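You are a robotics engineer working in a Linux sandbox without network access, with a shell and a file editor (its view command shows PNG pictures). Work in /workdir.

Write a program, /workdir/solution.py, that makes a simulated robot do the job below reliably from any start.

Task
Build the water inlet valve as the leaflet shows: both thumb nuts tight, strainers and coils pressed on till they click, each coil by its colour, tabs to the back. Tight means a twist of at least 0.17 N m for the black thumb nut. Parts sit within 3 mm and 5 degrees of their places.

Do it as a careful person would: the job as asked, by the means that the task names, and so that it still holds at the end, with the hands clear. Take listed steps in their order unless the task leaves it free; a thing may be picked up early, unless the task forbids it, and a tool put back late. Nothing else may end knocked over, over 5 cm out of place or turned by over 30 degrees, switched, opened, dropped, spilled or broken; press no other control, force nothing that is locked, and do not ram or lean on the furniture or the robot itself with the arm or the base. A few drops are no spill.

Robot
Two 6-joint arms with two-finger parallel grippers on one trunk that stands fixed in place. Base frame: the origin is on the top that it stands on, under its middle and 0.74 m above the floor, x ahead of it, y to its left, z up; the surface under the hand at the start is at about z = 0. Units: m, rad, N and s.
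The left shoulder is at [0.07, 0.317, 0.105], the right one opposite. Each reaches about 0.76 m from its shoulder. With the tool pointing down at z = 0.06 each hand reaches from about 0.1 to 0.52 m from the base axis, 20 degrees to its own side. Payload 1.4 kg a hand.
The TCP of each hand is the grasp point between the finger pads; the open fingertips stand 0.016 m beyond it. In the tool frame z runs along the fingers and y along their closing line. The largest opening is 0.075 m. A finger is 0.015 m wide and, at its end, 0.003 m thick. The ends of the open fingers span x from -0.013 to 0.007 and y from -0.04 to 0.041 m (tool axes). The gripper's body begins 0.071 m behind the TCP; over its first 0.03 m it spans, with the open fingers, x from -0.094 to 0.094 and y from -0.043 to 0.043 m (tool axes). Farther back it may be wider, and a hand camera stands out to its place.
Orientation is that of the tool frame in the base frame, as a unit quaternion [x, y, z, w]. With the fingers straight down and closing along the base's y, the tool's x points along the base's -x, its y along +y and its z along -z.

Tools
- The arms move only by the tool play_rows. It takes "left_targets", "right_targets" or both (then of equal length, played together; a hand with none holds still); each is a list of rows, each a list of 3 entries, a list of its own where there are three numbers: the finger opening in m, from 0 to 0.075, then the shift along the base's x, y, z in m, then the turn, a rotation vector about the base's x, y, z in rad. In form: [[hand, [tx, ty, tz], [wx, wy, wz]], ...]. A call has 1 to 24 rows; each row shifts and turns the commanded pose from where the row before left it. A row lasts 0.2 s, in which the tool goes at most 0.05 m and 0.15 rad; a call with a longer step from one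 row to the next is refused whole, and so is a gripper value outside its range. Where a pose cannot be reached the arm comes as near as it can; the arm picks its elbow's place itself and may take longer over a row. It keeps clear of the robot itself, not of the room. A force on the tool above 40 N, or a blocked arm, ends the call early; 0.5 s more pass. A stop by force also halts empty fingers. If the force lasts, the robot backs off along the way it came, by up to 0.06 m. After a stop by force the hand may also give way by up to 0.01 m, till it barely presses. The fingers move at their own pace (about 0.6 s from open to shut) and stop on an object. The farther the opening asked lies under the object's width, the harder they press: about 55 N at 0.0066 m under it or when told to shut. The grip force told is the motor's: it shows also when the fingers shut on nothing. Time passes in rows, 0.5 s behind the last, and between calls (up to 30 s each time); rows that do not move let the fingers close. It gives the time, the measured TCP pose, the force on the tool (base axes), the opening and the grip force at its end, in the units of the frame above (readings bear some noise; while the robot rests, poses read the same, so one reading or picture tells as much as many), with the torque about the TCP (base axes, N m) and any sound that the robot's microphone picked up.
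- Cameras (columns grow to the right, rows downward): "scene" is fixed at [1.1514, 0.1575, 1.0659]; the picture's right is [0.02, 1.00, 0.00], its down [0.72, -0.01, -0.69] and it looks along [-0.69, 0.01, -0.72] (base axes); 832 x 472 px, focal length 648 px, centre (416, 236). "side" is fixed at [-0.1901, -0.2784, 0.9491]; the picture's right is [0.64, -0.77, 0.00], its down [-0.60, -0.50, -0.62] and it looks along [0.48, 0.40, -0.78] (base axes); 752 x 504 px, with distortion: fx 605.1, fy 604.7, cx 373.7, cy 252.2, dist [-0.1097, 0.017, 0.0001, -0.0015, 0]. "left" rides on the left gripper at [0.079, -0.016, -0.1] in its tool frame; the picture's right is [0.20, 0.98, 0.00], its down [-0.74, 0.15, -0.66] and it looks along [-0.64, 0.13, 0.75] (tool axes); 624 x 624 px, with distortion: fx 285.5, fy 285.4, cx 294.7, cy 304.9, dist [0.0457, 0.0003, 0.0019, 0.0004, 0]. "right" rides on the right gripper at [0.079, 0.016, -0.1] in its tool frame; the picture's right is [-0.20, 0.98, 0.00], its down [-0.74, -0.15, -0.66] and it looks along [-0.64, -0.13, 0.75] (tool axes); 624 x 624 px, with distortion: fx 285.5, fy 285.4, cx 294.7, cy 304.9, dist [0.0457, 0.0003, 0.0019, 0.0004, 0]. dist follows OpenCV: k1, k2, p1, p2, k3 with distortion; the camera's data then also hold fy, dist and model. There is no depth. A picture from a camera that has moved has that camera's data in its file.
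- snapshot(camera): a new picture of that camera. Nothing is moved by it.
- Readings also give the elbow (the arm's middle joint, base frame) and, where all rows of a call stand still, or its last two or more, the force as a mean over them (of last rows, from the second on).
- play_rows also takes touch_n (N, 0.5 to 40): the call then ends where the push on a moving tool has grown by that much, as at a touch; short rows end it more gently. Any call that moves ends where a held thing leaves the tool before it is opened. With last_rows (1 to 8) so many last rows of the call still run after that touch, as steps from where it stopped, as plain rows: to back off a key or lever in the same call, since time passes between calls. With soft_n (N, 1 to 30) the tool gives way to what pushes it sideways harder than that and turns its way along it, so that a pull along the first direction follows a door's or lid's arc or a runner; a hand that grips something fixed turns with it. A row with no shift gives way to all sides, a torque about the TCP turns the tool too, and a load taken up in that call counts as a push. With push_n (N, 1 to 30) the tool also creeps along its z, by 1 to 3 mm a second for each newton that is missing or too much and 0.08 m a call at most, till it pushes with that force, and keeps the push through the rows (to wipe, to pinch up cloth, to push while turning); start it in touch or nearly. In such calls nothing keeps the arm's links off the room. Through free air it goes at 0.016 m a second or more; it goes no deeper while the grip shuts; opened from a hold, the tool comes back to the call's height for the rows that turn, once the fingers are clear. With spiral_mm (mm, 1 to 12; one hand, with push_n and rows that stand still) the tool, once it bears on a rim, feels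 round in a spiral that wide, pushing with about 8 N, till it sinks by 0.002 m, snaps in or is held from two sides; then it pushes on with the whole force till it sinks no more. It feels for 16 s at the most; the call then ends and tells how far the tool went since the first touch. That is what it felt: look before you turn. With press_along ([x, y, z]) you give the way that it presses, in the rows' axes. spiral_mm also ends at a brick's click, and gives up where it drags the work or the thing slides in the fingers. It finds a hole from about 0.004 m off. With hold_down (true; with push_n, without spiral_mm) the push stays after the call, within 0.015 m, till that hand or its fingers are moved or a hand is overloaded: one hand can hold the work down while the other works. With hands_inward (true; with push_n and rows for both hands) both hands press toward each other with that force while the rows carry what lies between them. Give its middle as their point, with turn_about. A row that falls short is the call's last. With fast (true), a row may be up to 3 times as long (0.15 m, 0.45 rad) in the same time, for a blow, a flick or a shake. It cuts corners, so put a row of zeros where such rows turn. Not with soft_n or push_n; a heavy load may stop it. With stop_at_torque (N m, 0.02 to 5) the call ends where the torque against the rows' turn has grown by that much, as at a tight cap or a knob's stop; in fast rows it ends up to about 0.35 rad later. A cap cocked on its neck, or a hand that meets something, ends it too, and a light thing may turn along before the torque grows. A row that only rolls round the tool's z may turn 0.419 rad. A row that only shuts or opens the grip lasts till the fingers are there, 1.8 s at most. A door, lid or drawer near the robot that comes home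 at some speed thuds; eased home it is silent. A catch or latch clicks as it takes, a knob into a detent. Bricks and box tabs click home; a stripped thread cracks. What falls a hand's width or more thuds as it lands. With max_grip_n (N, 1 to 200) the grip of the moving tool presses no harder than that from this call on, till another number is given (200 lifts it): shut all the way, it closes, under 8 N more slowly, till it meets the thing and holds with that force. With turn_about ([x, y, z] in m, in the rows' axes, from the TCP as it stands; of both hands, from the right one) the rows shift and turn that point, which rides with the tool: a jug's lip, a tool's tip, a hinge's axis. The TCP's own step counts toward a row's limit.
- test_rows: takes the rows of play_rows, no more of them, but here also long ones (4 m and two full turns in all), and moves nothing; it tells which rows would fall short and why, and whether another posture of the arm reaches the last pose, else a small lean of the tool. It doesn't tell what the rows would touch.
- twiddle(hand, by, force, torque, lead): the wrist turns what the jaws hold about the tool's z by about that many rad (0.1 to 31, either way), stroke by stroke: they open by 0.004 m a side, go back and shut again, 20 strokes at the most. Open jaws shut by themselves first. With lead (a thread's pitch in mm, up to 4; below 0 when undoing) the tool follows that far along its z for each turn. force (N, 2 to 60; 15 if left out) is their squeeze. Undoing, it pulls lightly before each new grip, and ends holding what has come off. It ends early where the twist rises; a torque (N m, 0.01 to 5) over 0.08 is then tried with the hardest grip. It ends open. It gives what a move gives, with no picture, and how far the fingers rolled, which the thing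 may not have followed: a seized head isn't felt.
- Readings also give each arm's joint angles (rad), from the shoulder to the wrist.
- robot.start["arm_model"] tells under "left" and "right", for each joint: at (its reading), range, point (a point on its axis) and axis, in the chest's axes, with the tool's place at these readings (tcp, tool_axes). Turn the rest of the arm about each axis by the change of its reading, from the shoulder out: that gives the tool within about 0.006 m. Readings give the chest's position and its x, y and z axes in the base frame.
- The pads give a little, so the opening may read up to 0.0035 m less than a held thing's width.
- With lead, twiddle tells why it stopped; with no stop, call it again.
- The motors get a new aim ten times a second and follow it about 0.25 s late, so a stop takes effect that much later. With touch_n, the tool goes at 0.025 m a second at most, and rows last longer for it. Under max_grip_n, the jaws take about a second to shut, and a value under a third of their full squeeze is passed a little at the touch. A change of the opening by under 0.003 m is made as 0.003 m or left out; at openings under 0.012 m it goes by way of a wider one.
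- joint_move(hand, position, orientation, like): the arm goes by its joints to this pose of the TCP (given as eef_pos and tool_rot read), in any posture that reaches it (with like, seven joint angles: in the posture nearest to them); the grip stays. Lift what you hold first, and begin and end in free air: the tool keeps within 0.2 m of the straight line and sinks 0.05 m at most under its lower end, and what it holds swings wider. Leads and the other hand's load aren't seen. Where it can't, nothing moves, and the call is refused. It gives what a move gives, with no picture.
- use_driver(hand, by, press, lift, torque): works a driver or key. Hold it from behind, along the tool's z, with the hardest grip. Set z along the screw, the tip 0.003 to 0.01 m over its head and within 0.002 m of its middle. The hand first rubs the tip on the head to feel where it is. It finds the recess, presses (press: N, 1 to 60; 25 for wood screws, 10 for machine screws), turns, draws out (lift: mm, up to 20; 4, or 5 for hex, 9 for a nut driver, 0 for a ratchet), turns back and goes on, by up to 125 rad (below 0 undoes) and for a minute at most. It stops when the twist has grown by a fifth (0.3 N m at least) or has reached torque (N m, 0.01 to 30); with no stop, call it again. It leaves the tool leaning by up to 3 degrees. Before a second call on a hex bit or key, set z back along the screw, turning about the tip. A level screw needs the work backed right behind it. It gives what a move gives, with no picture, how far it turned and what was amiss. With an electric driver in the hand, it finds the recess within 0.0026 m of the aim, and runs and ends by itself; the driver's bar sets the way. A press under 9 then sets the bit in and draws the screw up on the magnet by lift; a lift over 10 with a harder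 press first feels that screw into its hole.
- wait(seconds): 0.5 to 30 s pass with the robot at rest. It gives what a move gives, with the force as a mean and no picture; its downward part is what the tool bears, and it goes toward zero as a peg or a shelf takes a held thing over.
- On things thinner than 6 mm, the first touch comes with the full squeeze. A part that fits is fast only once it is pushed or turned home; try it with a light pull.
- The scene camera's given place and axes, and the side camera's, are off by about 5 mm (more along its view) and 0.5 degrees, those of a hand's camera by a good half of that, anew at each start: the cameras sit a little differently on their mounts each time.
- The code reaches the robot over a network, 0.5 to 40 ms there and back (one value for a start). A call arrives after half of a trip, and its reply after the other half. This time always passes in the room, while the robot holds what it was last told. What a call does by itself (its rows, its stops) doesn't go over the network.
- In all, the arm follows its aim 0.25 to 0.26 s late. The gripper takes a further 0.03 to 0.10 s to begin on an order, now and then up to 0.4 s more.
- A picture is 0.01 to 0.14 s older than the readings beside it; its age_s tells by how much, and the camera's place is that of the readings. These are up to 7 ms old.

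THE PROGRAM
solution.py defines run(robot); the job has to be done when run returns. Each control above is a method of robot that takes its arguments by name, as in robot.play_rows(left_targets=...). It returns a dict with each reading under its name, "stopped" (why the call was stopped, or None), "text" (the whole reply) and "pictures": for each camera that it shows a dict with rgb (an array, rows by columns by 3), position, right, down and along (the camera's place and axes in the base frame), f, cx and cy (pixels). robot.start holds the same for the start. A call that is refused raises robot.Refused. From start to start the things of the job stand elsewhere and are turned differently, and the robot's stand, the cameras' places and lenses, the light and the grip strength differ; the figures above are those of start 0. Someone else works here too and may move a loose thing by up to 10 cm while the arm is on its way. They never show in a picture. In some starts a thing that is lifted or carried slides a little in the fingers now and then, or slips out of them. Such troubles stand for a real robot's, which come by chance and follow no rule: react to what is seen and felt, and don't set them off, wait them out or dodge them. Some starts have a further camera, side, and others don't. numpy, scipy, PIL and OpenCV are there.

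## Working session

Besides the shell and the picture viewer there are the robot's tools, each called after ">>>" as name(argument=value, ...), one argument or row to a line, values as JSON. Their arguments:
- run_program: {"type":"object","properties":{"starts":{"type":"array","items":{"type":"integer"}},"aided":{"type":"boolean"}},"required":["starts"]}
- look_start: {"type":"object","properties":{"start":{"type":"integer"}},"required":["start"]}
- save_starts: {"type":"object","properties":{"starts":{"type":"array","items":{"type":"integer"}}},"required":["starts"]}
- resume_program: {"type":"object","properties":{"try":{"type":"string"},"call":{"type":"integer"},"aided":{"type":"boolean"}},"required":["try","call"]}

Start 0 reads:
t: 0.0
left_eef_pos: [0.1584, 0.5382, 0.1252]
left_tool_rot: [-0.004, 1.0, -0.003, -0.008]
left_wrist_force: [0.5, -0.7, -0.4]
left_ft_torque: [-0.01, 0.01, -0.02]
left_finger_gap: 0.0749
left_gripper_force: 0.0
left_joint angles: [-1.028, 0.035, 0.0, 1.792, 1.328, 1.58, -1.019]
left_elbow: [0.075, 0.325, 0.3689]
right_eef_pos: [0.3954, -0.2948, 0.1284]
right_tool_rot: [0.001, 1.0, 0.004, -0.01]
right_wrist_force: [-0.9, 0.3, -0.2]
right_ft_torque: [0.0, -0.01, -0.04]
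right_finger_gap: 0.0749
right_gripper_force: 0.0
right_joint angles: [0.01, 0.442, 0.0, 1.274, 1.445, 1.562, 0.01]
right_elbow: [0.1931, -0.2989, 0.3441]
chest position: [0.0003, -0.0001, 0.105]
chest axes: [[1.0, 0.0, 0.0], [0.0, 1.0, 0.0], [0.0, 0.0, 1.0]]
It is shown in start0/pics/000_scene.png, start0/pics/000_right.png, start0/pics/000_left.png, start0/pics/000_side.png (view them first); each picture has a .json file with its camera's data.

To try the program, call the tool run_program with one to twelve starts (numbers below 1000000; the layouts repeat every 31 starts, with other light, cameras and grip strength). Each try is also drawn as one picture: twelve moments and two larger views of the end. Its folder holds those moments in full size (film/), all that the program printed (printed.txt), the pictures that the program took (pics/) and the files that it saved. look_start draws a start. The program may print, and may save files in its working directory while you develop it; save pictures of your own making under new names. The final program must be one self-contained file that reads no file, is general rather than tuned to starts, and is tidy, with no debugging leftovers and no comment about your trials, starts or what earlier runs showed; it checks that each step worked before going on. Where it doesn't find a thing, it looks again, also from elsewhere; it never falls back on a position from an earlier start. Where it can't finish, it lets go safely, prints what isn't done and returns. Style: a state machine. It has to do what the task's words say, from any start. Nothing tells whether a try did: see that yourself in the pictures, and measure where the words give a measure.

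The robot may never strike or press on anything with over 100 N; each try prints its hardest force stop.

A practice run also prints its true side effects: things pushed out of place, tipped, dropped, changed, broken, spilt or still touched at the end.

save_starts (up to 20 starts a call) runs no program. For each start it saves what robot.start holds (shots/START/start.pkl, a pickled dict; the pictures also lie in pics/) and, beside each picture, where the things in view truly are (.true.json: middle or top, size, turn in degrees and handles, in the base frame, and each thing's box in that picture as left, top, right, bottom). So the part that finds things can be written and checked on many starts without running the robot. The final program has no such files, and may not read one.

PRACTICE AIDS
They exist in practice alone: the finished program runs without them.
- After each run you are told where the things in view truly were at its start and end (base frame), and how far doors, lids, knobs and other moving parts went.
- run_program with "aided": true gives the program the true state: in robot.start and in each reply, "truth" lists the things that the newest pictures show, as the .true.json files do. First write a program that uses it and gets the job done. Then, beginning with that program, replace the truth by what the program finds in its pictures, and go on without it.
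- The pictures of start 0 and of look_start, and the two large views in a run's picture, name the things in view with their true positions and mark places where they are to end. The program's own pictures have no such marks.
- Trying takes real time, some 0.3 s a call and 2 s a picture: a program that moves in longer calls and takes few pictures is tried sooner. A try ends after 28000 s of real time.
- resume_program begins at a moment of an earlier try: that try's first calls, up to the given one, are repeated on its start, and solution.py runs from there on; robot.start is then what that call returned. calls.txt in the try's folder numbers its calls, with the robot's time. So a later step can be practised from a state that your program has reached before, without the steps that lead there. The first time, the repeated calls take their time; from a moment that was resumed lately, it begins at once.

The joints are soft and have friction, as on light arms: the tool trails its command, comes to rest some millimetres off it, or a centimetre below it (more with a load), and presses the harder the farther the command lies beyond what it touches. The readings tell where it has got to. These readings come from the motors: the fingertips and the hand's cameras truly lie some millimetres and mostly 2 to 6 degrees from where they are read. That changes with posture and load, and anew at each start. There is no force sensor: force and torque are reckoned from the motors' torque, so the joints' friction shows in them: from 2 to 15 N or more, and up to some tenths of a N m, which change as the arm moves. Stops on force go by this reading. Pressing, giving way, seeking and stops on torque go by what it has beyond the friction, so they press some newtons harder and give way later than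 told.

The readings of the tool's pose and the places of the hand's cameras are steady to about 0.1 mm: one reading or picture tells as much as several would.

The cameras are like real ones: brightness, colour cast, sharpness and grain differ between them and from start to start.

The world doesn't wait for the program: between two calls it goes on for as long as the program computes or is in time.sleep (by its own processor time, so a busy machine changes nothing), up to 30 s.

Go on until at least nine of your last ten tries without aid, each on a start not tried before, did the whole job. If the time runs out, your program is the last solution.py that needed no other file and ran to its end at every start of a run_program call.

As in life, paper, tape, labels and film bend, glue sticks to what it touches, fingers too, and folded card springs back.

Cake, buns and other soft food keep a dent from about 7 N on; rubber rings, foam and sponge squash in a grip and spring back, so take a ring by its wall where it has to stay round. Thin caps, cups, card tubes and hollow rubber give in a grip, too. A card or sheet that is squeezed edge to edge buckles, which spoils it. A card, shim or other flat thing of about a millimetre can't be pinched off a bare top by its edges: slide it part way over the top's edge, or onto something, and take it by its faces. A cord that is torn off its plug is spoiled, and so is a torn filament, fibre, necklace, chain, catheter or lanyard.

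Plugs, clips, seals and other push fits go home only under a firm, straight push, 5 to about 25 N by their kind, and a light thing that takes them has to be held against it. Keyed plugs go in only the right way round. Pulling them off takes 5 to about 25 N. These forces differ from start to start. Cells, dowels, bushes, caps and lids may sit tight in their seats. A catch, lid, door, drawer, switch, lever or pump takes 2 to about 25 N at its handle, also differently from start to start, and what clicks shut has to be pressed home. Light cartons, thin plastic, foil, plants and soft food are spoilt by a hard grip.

```bash
cd /workdir; ls -laR . | head -50; for f in start0/pics/*.json; do echo $f; cat $f; echo; done; nproc; free -g; python3 -c "import cv2,scipy,numpy,sys;print(cv2.__version__,scipy.__version__,numpy.__version__,sys.version)"; pip list 2>/dev/null
```

```text
.:
total 16
drwxr-xr-x  4 agent agent 4096 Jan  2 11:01 .
drwxr-xr-x 22 root  root  4096 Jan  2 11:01 ..
drwxr-xr-x  2 agent agent 4096 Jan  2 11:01 pics
drwxr-xr-x  3 agent agent 4096 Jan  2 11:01 start0

./pics:
total 8
drwxr-xr-x 2 agent agent 4096 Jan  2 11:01 .
drwxr-xr-x 4 agent agent 4096 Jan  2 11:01 ..

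./start0:
total 12
drwxr-xr-x 3 agent agent 4096 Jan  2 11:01 .
drwxr-xr-x 4 agent agent 4096 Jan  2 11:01 ..
drwxr-xr-x 2 agent agent 4096 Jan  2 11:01 pics

./start0/pics:
total 2076
drwxr-xr-x 2 agent agent   4096 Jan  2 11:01 .
drwxr-xr-x 3 agent agent   4096 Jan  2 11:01 ..
-rw-r--r-- 1 agent agent    274 Jan  1  1970 000_left.json
-rw-r--r-- 1 agent agent 410287 Jan  1  1970 000_left.png
-rw-r--r-- 1 agent agent    277 Jan  1  1970 000_right.json
-rw-r--r-- 1 agent agent 582401 Jan  1  1970 000_right.png
-rw-r--r-- 1 agent agent    196 Jan  1  1970 000_scene.json
-rw-r--r-- 1 agent agent 539157 Jan  1  1970 000_scene.png
-rw-r--r-- 1 agent agent    278 Jan  1  1970 000_side.json
-rw-r--r-- 1 agent agent 557331 Jan  1  1970 000_side.png
start0/pics/000_left.json
{"position": [0.0813, 0.5228, 0.226], "right": [-0.2113, 0.9774, -0.0029], "down": [0.7471, 0.1634, 0.6443], "along": [0.6302, 0.134, -0.7647], "f": 285.5, "cx": 294.7, "cy": 304.9, "fy": 285.4, "dist": [0.0457, 0.0003, 0.0019, 0.0004, 0], "model": "radial", "age_s": 0.027}
start0/pics/000_right.json
{"position": [0.3185, -0.2794, 0.2303], "right": [0.2041, 0.9789, 0.0062], "down": [0.7508, -0.1605, 0.6407], "along": [0.6282, -0.1262, -0.7677], "f": 285.5, "cx": 294.7, "cy": 304.9, "fy": 285.4, "dist": [0.0457, 0.0003, 0.0019, 0.0004, 0], "model": "radial", "age_s": 0.047}
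start0/pics/000_scene.json
{"position": [1.1514, 0.1575, 1.0659], "right": [0.0198, 0.9998, 0.0], "down": [0.7189, -0.0142, -0.6949], "along": [-0.6948, 0.0138, -0.7191], "f": 648.4, "cx": 416.0, "cy": 236.0, "age_s": 0.04}
start0/pics/000_side.json
{"position": [-0.1901, -0.2784, 0.9491], "right": [0.6398, -0.7685, 0.0], "down": [-0.6004, -0.4998, -0.6243], "along": [0.4798, 0.3994, -0.7812], "f": 605.1, "cx": 373.7, "cy": 252.2, "fy": 604.7, "dist": [-0.1097, 0.017, 0.0001, -0.0015, 0], "model": "radial", "age_s": 0.028}
2
               total        used        free      shared  buff/cache   available
Mem:               3           0           3           0           0           3
Swap:              0           0           0
4.12.0 1.16.1 2.3.5 3.13.15 (main, Aug  5 2026, 12:25:43) [GCC 15.3.0]
```

View /workdir/start0/pics/000_scene.png

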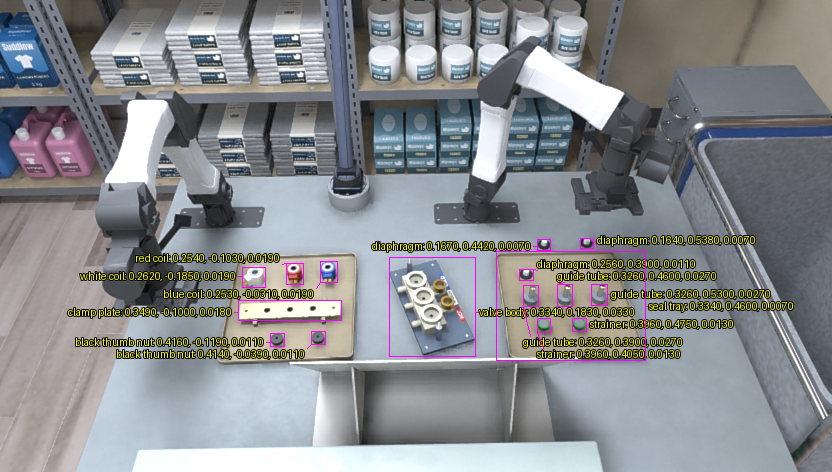

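View /workdir/start0/pics/000_right.png

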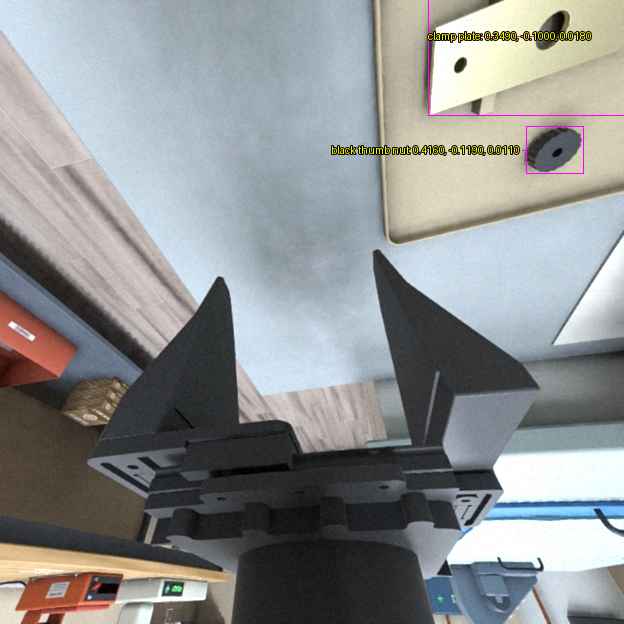

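View /workdir/start0/pics/000_left.png

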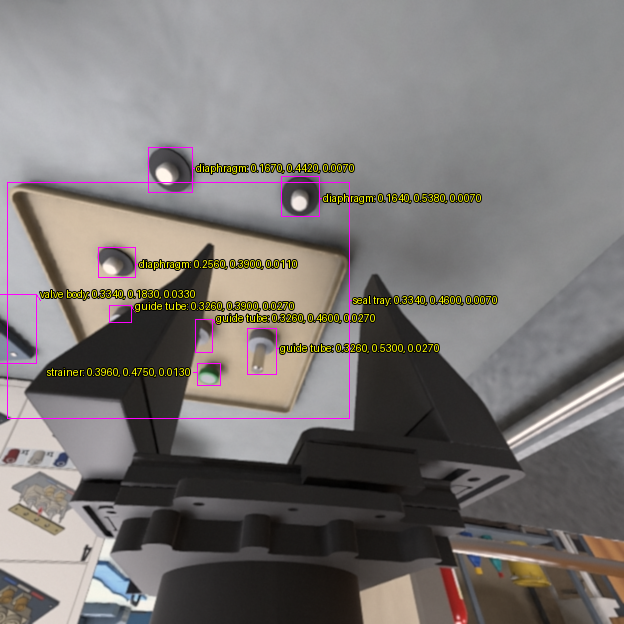

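View /workdir/start0/pics/000_side.png

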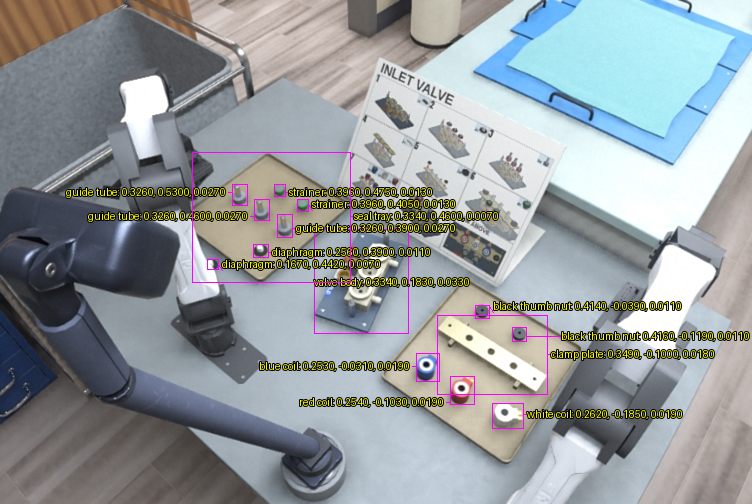

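>>> save_starts(
  starts=[0,1,2,3,4,5,6,7,8,9,10,11,12,13,14,15,16,17,18,19],
)

```text
shots/0: start.pkl, pics/000_scene.true.json, pics/000_right.true.json, pics/000_left.true.json, pics/000_side.true.json
shots/1: start.pkl, pics/000_scene.true.json, pics/000_right.true.json, pics/000_left.true.json, pics/000_side.true.json
shots/2: start.pkl, pics/000_scene.true.json, pics/000_right.true.json, pics/000_left.true.json, pics/000_side.true.json
shots/3: start.pkl, pics/000_scene.true.json, pics/000_right.true.json, pics/000_left.true.json, pics/000_side.true.json
shots/4: start.pkl, pics/000_scene.true.json, pics/000_right.true.json, pics/000_left.true.json, pics/000_side.true.json
shots/5: start.pkl, pics/000_scene.true.json, pics/000_right.true.json, pics/000_left.true.json, pics/000_side.true.json
shots/6: start.pkl, pics/000_scene.true.json, pics/000_right.true.json, pics/000_left.true.json, pics/000_side.true.json
shots/7: start.pkl, pics/000_scene.true.json, pics/000_right.true.json, pics/000_left.true.json, pics/000_side.true.json
shots/8: start.pkl, pics/000_scene.true.json, pics/000_right.true.json, pics/000_left.true.json, pics/000_side.true.json
shots/9: start.pkl, pics/000_scene.true.json, pics/000_right.true.json, pics/000_left.true.json, pics/000_side.true.json
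shots/10: start.pkl, pics/000_scene.true.json, pics/000_right.true.json, pics/000_left.true.json, pics/000_side.true.json
shots/11: start.pkl, pics/000_scene.true.json, pics/000_right.true.json, pics/000_left.true.json, pics/000_side.true.json
shots/12: start.pkl, pics/000_scene.true.json, pics/000_right.true.json, pics/000_left.true.json, pics/000_side.true.json
shots/13: start.pkl, pics/000_scene.true.json, pics/000_right.true.json, pics/000_left.true.json, pics/000_side.true.json
shots/14: start.pkl, pics/000_scene.true.json, pics/000_right.true.json, pics/000_left.true.json, pics/000_side.true.json
shots/15: start.pkl, pics/000_scene.true.json, pics/000_right.true.json, pics/000_left.true.json, pics/000_side.true.json
shots/16: start.pkl, pics/000_scene.true.json, pics/000_right.true.json, pics/000_left.true.json, pics/000_side.true.json
shots/17: start.pkl, pics/000_scene.true.json, pics/000_right.true.json, pics/000_left.true.json, pics/000_side.true.json
shots/18: start.pkl, pics/000_scene.true.json, pics/000_right.true.json, pics/000_left.true.json, pics/000_side.true.json
shots/19: start.pkl, pics/000_scene.true.json, pics/000_right.true.json, pics/000_left.true.json, pics/000_side.true.json
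```

>>> save_starts(
  starts=[20,21,22,23,24,25,26,27,28,29,30,31,32,33,34,35,36,37,38,39],
)

```text
shots/20: start.pkl, pics/000_scene.true.json, pics/000_right.true.json, pics/000_left.true.json, pics/000_side.true.json
shots/21: start.pkl, pics/000_scene.true.json, pics/000_right.true.json, pics/000_left.true.json, pics/000_side.true.json
shots/22: start.pkl, pics/000_scene.true.json, pics/000_right.true.json, pics/000_left.true.json, pics/000_side.true.json
shots/23: start.pkl, pics/000_scene.true.json, pics/000_right.true.json, pics/000_left.true.json, pics/000_side.true.json
shots/24: start.pkl, pics/000_scene.true.json, pics/000_right.true.json, pics/000_left.true.json, pics/000_side.true.json
shots/25: start.pkl, pics/000_scene.true.json, pics/000_right.true.json, pics/000_left.true.json, pics/000_side.true.json
shots/26: start.pkl, pics/000_scene.true.json, pics/000_right.true.json, pics/000_left.true.json, pics/000_side.true.json
shots/27: start.pkl, pics/000_scene.true.json, pics/000_right.true.json, pics/000_left.true.json, pics/000_side.true.json
shots/28: start.pkl, pics/000_scene.true.json, pics/000_right.true.json, pics/000_left.true.json, pics/000_side.true.json
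shots/29: start.pkl, pics/000_scene.true.json, pics/000_right.true.json, pics/000_left.true.json, pics/000_side.true.json
shots/30: start.pkl, pics/000_scene.true.json, pics/000_right.true.json, pics/000_left.true.json, pics/000_side.true.json
shots/31: start.pkl, pics/000_scene.true.json, pics/000_right.true.json, pics/000_left.true.json, pics/000_side.true.json
shots/32: start.pkl, pics/000_scene.true.json, pics/000_right.true.json, pics/000_left.true.json, pics/000_side.true.json
shots/33: start.pkl, pics/000_scene.true.json, pics/000_right.true.json, pics/000_left.true.json, pics/000_side.true.json
shots/34: start.pkl, pics/000_scene.true.json, pics/000_right.true.json, pics/000_left.true.json, pics/000_side.true.json
shots/35: start.pkl, pics/000_scene.true.json, pics/000_right.true.json, pics/000_left.true.json, pics/000_side.true.json
shots/36: start.pkl, pics/000_scene.true.json, pics/000_right.true.json, pics/000_left.true.json, pics/000_side.true.json
shots/37: start.pkl, pics/000_scene.true.json, pics/000_right.true.json, pics/000_left.true.json, pics/000_side.true.json
shots/38: start.pkl, pics/000_scene.true.json, pics/000_right.true.json, pics/000_left.true.json, pics/000_side.true.json
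shots/39: start.pkl, pics/000_scene.true.json, pics/000_right.true.json, pics/000_left.true.json, pics/000_side.true.json
```

```bash
cd /workdir; ls -R shots/0; cat shots/0/pics/000_scene.true.json; echo; python3 -c "
import pickle,numpy as np
s=pickle.load(open('shots/0/start.pkl','rb'))
for k,v in s.items():
    if k=='pictures':
        for c,p in v.items(): print(c,{a:(b.shape if hasattr(b,'shape') and b.ndim>1 else b) for a,b in p.items()})
    else: print(k,':',v)
"
```

```text
shots/0:
pics
start.pkl

shots/0/pics:
000_left.json
000_left.png
000_left.true.json
000_right.json
000_right.png
000_right.true.json
000_scene.json
000_scene.png
000_scene.true.json
000_side.json
000_side.png
000_side.true.json
{"time_s": 0.0, "things": [{"name": "valve body", "centre": [0.334, 0.183, 0.033], "size": [0.22, 0.108, 0.065], "yaw": -162.0, "tilt": 0, "foot_top_z": [0.0, 0.065], "box": [389, 257, 475, 356]}, {"name": "diaphragm", "centre": [0.167, 0.442, 0.007], "size": [0.029, 0.029, 0.014], "yaw": 27.0, "tilt": 0, "foot_top_z": [0.0, 0.014], "box": [537, 239, 550, 250]}, {"name": "guide tube", "centre": [0.326, 0.53, 0.027], "size": [0.029, 0.029, 0.046], "yaw": -90.0, "tilt": 0, "foot_top_z": [0.004, 0.05], "box": [591, 284, 607, 305]}, {"name": "diaphragm", "centre": [0.164, 0.538, 0.007], "size": [0.029, 0.029, 0.014], "yaw": -103.0, "tilt": 0, "foot_top_z": [0.0, 0.014], "box": [580, 238, 593, 248]}, {"name": "guide tube", "centre": [0.326, 0.46, 0.027], "size": [0.029, 0.029, 0.046], "yaw": -90.0, "tilt": 0, "foot_top_z": [0.004, 0.05], "box": [557, 284, 572, 306]}, {"name": "diaphragm", "centre": [0.256, 0.39, 0.011], "size": [0.029, 0.029, 0.014], "yaw": -90.0, "tilt": 0, "foot_top_z": [0.004, 0.018], "box": [519, 269, 533, 280]}, {"name": "guide tube", "centre": [0.326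, 0.39, 0.027], "size": [0.029, 0.029, 0.046], "yaw": -90.0, "tilt": 0, "foot_top_z": [0.004, 0.05], "box": [523, 285, 538, 306]}, {"name": "clamp plate", "centre": [0.349, -0.1, 0.018], "size": [0.204, 0.038, 0.004], "yaw": -89.0, "tilt": 0, "foot_top_z": [0.016, 0.02], "box": [238, 300, 341, 320]}, {"name": "black thumb nut", "centre": [0.414, -0.039, 0.011], "size": [0.025, 0.025, 0.013], "yaw": -89.0, "tilt": 0, "foot_top_z": [0.004, 0.017], "box": [311, 331, 325, 344]}, {"name": "strainer", "centre": [0.396, 0.475, 0.013], "size": [0.025, 0.025, 0.018], "yaw": -90.0, "tilt": 0, "foot_top_z": [0.004, 0.022], "box": [572, 318, 586, 331]}, {"name": "black thumb nut", "centre": [0.416, -0.119, 0.011], "size": [0.025, 0.025, 0.013], "yaw": -89.0, "tilt": 0, "foot_top_z": [0.004, 0.017], "box": [270, 333, 284, 346]}, {"name": "strainer", "centre": [0.396, 0.405, 0.013], "size": [0.025, 0.025, 0.018], "yaw": -90.0, "tilt": 0, "foot_top_z": [0.004, 0.022], "box": [537, 318, 550, 332]}, {"name": "red coil", "centre": [0.254, -0.103, 0.019], "size": [0.032, 0.039, 0.029], "yaw": -89.0, "tilt": 0, "foot_top_z": [0.004, 0.033], "box": [286, 263, 303, 284]}, {"name": "white coil", "centre": [0.262, -0.185, 0.019], "size": [0.032, 0.039, 0.029], "yaw": -142.0, "tilt": 0, "foot_top_z": [0.004, 0.033], "box": [242, 267, 265, 287]}, {"name": "blue coil", "centre": [0.253, -0.031, 0.019], "size": [0.032, 0.039, 0.029], "yaw": -89.0, "tilt": 0, "foot_top_z": [0.004, 0.033], "box": [320, 261, 337, 282]}, {"name": "seal tray", "centre": [0.334, 0.46, 0.007], "size": [0.26, 0.27, 0.014], "yaw": -90.0, "tilt": 0, "foot_top_z": [0.0, 0.014], "box": [496, 251, 645, 360]}]}
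stopped : None
text : t: 0.0
left_eef_pos: [0.1584, 0.5382, 0.1252]
left_tool_rot: [-0.004, 1.0, -0.003, -0.008]
left_wrist_force: [0.5, -0.7, -0.4]
left_ft_torque: [-0.01, 0.01, -0.02]
left_finger_gap: 0.0749
left_gripper_force: 0.0
left_joint angles: [-1.028, 0.035, 0.0, 1.792, 1.328, 1.58, -1.019]
left_elbow: [0.075, 0.325, 0.3689]
right_eef_pos: [0.3954, -0.2948, 0.1284]
right_tool_rot: [0.001, 1.0, 0.004, -0.01]
right_wrist_force: [-0.9, 0.3, -0.2]
right_ft_torque: [0.0, -0.01, -0.04]
right_finger_gap: 0.0749
right_gripper_force: 0.0
right_joint angles: [0.01, 0.442, 0.0, 1.274, 1.445, 1.562, 0.01]
right_elbow: [0.1931, -0.2989, 0.3441]
chest position: [0.0003, -0.0001, 0.105]
chest axes: [[1.0, 0.0, 0.0], [0.0, 1.0, 0.0], [0.0, 0.0, 1.0]]
t : 0.0
left_eef_pos : [0.1584, 0.5382, 0.1252]
left_tool_rot : [-0.004, 1.0, -0.003, -0.008]
left_wrist_force : [0.5, -0.7, -0.4]
left_ft_torque : [-0.01, 0.01, -0.02]
left_finger_gap : 0.0749
left_gripper_force : 0.0
left_joint angles : [-1.028, 0.035, 0.0, 1.792, 1.328, 1.58, -1.019]
left_elbow : [0.075, 0.325, 0.3689]
right_eef_pos : [0.3954, -0.2948, 0.1284]
right_tool_rot : [0.001, 1.0, 0.004, -0.01]
right_wrist_force : [-0.9, 0.3, -0.2]
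right_ft_torque : [0.0, -0.01, -0.04]
right_finger_gap : 0.0749
right_gripper_force : 0.0
right_joint angles : [0.01, 0.442, 0.0, 1.274, 1.445, 1.562, 0.01]
right_elbow : [0.1931, -0.2989, 0.3441]
chest position : [0.0003, -0.0001, 0.105]
chest axes : [[1.0, 0.0, 0.0], [0.0, 1.0, 0.0], [0.0, 0.0, 1.0]]
scene {'position': array([1.1514, 0.1575, 1.0659]), 'right': array([0.0198, 0.9998, 0.    ]), 'down': array([ 0.7189, -0.0142, -0.6949]), 'along': array([-0.6948,  0.0138, -0.7191]), 'f': 648.4, 'cx': 416.0, 'cy': 236.0, 'age_s': 0.04, 'rgb': (472, 832, 3)}
right {'position': array([ 0.3185, -0.2794,  0.2303]), 'right': array([0.2041, 0.9789, 0.0062]), 'down': array([ 0.7508, -0.1605,  0.6407]), 'along': array([ 0.6282, -0.1262, -0.7677]), 'f': 285.5, 'cx': 294.7, 'cy': 304.9, 'fy': 285.4, 'dist': array([0.0457, 0.0003, 0.0019, 0.0004, 0.    ]), 'model': 'radial', 'age_s': 0.047, 'rgb': (624, 624, 3)}
left {'position': array([0.0813, 0.5228, 0.226 ]), 'right': array([-0.2113,  0.9774, -0.0029]), 'down': array([0.7471, 0.1634, 0.6443]), 'along': array([ 0.6302,  0.134 , -0.7647]), 'f': 285.5, 'cx': 294.7, 'cy': 304.9, 'fy': 285.4, 'dist': array([0.0457, 0.0003, 0.0019, 0.0004, 0.    ]), 'model': 'radial', 'age_s': 0.027, 'rgb': (624, 624, 3)}
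side {'position': array([-0.1901, -0.2784,  0.9491]), 'right': array([ 0.6398, -0.7685,  0.    ]), 'down': array([-0.6004, -0.4998, -0.6243]), 'along': array([ 0.4798,  0.3994, -0.7812]), 'f': 605.1, 'cx': 373.7, 'cy': 252.2, 'fy': 604.7, 'dist': array([-1.097e-01,  1.700e-02,  1.000e-04, -1.500e-03,  0.000e+00]), 'model': 'radial', 'age_s': 0.028, 'rgb': (504, 752, 3)}
arm_model : {'left': {'at': [-1.02782, 0.03421, 0.0, 1.79333, 1.32837, 1.57952, -1.01875], 'range': [[-2.58309, 3.01942], [-1.53589, 2.05949], [0.0, 0.0], [0.03491, 3.05433], [-1.53589, 1.53589], [0.03491, 3.10669], [-2.05949, 2.05949]], 'point': [[0.06, 0.3, -0.0409], [0.0704, 0.3171, 0.0], [0.0704, 0.3171, 0.0], [0.075, 0.3249, 0.2639], [0.2053, 0.5408, 0.2597], [0.2252, 0.5737, 0.1852], [0.2042, 0.5396, 0.1504]], 'axis': [[0.0, 0.0, -1.0], [-0.8562, 0.5167, 0.0], [0.0, 0.0, 0.0], [-0.8562, 0.5167, 0.0], [-0.8562, 0.5167, 0.0], [0.5166, 0.8561, -0.0143], [0.0149, 0.0077, 0.9999]], 'slides': [False, False, False, False, False, False, False], 'tcp': [0.1583, 0.5382, 0.0201], 'tool_axes': [[-0.9998, -0.0089, 0.015], [-0.009, 0.9999, -0.0075], [-0.0149, -0.0077, -0.9999]]}, 'right': {'at': [0.0096, 0.44157, 0.0, 1.27392, 1.44496, 1.56137, 0.01065], 'range': [[-2.58309, 3.01942], [-1.53589, 2.05949], [0.0, 0.0], [0.03491, 3.05433], [-1.53589, 1.53589], [0.03491, 3.10669], [-2.05949, 2.05949]], 'point': [[0.06, -0.3, -0.0409], [0.08, -0.2998, 0.0], [0.08, -0.2998, 0.0], [0.1928, -0.2987, 0.2387], [0.4439, -0.2963, 0.2628], [0.482, -0.2959, 0.1881], [0.4418, -0.296, 0.1535]], 'axis': [[0.0, 0.0, 1.0], [-0.0097, 1.0, 0.0], [0.0, 0.0, 0.0], [-0.0097, 1.0, 0.0], [-0.0097, 1.0, 0.0], [-0.9998, -0.0097, 0.0188], [-0.0189, 0.0092, -0.9998]], 'slides': [False, False, False, False, False, False, False], 'tcp': [0.3954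, -0.2947, 0.0234], 'tool_axes': [[-0.9998, 0.0009, 0.0189], [0.0011, 1.0, 0.0092], [-0.0189, 0.0092, -0.9998]]}}
```

```bash
cd /workdir; mkdir -p v; python3 -c "
import cv2,numpy as np
for k in range(2):
    ims=[]
    for i in range(k*16,k*16+16):
        im=cv2.imread(f'shots/{i}/pics/000_scene.png'); 
        im=cv2.resize(im,(500,284),interpolation=cv2.INTER_AREA)
        cv2.putText(im,str(i),(5,20),0,.7,(0,255,255),2)
        ims.append(im)
    cv2.imwrite(f'v/scenes{k}.png',np.vstack([np.hstack(ims[r*4:r*4+4]) for r in range(4)]))
im=cv2.imread('shots/0/pics/000_side.png')
cv2.imwrite('v/side0.png',cv2.resize(im[40:350,300:600],None,fx=4,fy=4,interpolation=cv2.INTER_CUBIC))
im=cv2.imread('shots/0/pics/000_scene.png')
cv2.imwrite('v/scene0.png',cv2.resize(im[220:380,210:660],None,fx=4,fy=4,interpolation=cv2.INTER_CUBIC))
"
python3 -c "
import json
for i in range(40):
    t=json.load(open(f'/workdir/shots/{i}/pics/000_scene.true.json'))['things']
    print(i,len(t),[(a['name'][:5],a['centre'][:2],a['yaw']) for a in t if a['name'] in ('valve body','clamp plate','seal tray')], sorted(set(a['name'] for a in t))if i<8 else '')
"
```

```text
0 16 [('valve', [0.334, 0.183], -162.0), ('clamp', [0.349, -0.1], -89.0), ('seal ', [0.334, 0.46], -90.0)] ['black thumb nut', 'blue coil', 'clamp plate', 'diaphragm', 'guide tube', 'red coil', 'seal tray', 'strainer', 'valve body', 'white coil']
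1 16 [('valve', [0.25, 0.189], -158.0), ('clamp', [0.354, -0.1], -90.0)] ['black thumb nut', 'blue coil', 'clamp plate', 'diaphragm', 'guide tube', 'red coil', 'strainer', 'valve body', 'valve leaflet', 'white coil']
2 16 [('valve', [0.261, -0.078], 34.0), ('clamp', [0.304, -0.35], -90.0)] ['black thumb nut', 'blue coil', 'clamp plate', 'coil tray', 'diaphragm', 'guide tube', 'red coil', 'strainer', 'valve body', 'white coil']
3 16 [('valve', [0.323, 0.203], -145.0), ('clamp', [0.354, -0.1], -90.0), ('seal ', [0.334, 0.46], -90.0)] ['black thumb nut', 'blue coil', 'clamp plate', 'diaphragm', 'guide tube', 'red coil', 'seal tray', 'strainer', 'valve body', 'white coil']
4 16 [('valve', [0.271, 0.192], 5.0), ('clamp', [0.354, -0.1], -90.0), ('seal ', [0.334, 0.46], -90.0)] ['black thumb nut', 'blue coil', 'clamp plate', 'diaphragm', 'guide tube', 'red coil', 'seal tray', 'strainer', 'valve body', 'white coil']
5 16 [('valve', [0.253, 0.169], -21.0), ('clamp', [0.354, -0.1], -90.0), ('seal ', [0.334, 0.46], -90.0)] ['black thumb nut', 'blue coil', 'clamp plate', 'diaphragm', 'guide tube', 'red coil', 'seal tray', 'strainer', 'valve body', 'white coil']
6 16 [('valve', [0.303, 0.199], -7.0), ('clamp', [0.354, -0.1], -90.0), ('seal ', [0.334, 0.46], -90.0)] ['black thumb nut', 'blue coil', 'clamp plate', 'diaphragm', 'guide tube', 'red coil', 'seal tray', 'strainer', 'valve body', 'white coil']
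7 16 [('valve', [0.262, 0.178], 43.0), ('clamp', [0.354, -0.1], -90.0)] ['black thumb nut', 'blue coil', 'clamp plate', 'coil tray', 'diaphragm', 'guide tube', 'red coil', 'strainer', 'valve body', 'white coil']
8 16 [('valve', [0.251, -0.08], -149.0), ('clamp', [0.298, -0.345], -88.0)] 
9 16 [('valve', [0.232, -0.053], 178.0), ('clamp', [0.304, -0.35], -90.0)] 
10 16 [('valve', [0.339, 0.162], 22.0), ('clamp', [0.354, -0.1], -90.0), ('seal ', [0.334, 0.46], -90.0)] 
11 16 [('valve', [0.241, 0.197], 24.0), ('clamp', [0.354, -0.1], -90.0)] 
12 16 [('valve', [0.317, 0.175], 16.0), ('clamp', [0.354, -0.1], -90.0), ('seal ', [0.334, 0.46], -90.0)] 
13 16 [('valve', [0.318, 0.178], 17.0), ('clamp', [0.354, -0.1], -90.0)] 
14 16 [('valve', [0.304, 0.185], 29.0), ('clamp', [0.354, -0.1], -90.0)] 
15 16 [('valve', [0.239, -0.077], -23.0), ('clamp', [0.304, -0.35], -90.0)] 
16 16 [('valve', [0.252, 0.184], 150.0), ('clamp', [0.354, -0.1], -90.0)] 
17 16 [('valve', [0.224, -0.076], -136.0), ('clamp', [0.304, -0.35], -90.0)] 
18 16 [('valve', [0.339, 0.195], -32.0), ('clamp', [0.354, -0.1], -90.0), ('seal ', [0.334, 0.46], -90.0)] 
19 16 [('valve', [0.271, -0.047], -178.0), ('clamp', [0.348, -0.28], -89.0), ('seal ', [0.334, 0.26], -90.0)] 
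20 16 [('valve', [0.336, 0.192], -39.0), ('clamp', [0.351, -0.094], -89.0), ('seal ', [0.334, 0.46], -90.0)] 
21 16 [('valve', [0.3, 0.211], 3.0), ('clamp', [0.354, -0.1], -90.0)] 
22 16 [('valve', [0.337, 0.205], 27.0), ('clamp', [0.354, -0.1], -90.0)] 
23 16 [('valve', [0.29, -0.073], -26.0), ('clamp', [0.354, -0.35], -90.0)] 
24 16 [('valve', [0.302, 0.181], -171.0), ('clamp', [0.354, -0.1], -90.0)] 
25 16 [('valve', [0.324, 0.231], -3.0), ('clamp', [0.354, -0.1], -90.0)] 
26 16 [('valve', [0.237, -0.044], -159.0), ('clamp', [0.304, -0.35], -90.0)] 
27 16 [('valve', [0.29, -0.14], -152.0), ('clamp', [0.354, -0.4], -90.0)] 
28 16 [('valve', [0.288, 0.21], 176.0), ('clamp', [0.354, -0.1], -90.0)] 
29 16 [('valve', [0.331, 0.211], -8.0), ('clamp', [0.354, -0.1], -90.0), ('seal ', [0.334, 0.46], -90.0)] 
30 16 [('valve', [0.275, 0.199], -164.0), ('clamp', [0.354, -0.1], -90.0), ('seal ', [0.334, 0.46], -90.0)] 
31 16 [('valve', [0.334, 0.183], -162.0), ('clamp', [0.349, -0.1], -89.0), ('seal ', [0.334, 0.46], -90.0)] 
32 16 [('valve', [0.25, 0.189], -158.0), ('clamp', [0.354, -0.1], -90.0)] 
33 16 [('valve', [0.261, -0.078], 34.0), ('clamp', [0.304, -0.35], -90.0)] 
34 16 [('valve', [0.323, 0.203], -145.0), ('clamp', [0.354, -0.1], -90.0), ('seal ', [0.334, 0.46], -90.0)] 
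35 16 [('valve', [0.271, 0.192], 5.0), ('clamp', [0.354, -0.1], -90.0), ('seal ', [0.334, 0.46], -90.0)] 
36 16 [('valve', [0.253, 0.169], -21.0), ('clamp', [0.354, -0.1], -90.0), ('seal ', [0.334, 0.46], -90.0)] 
37 16 [('valve', [0.303, 0.199], -7.0), ('clamp', [0.354, -0.1], -90.0), ('seal ', [0.334, 0.46], -90.0)] 
38 16 [('valve', [0.262, 0.178], 43.0), ('clamp', [0.354, -0.1], -90.0)] 
39 16 [('valve', [0.251, -0.08], -149.0), ('clamp', [0.298, -0.345], -88.0)] 
```

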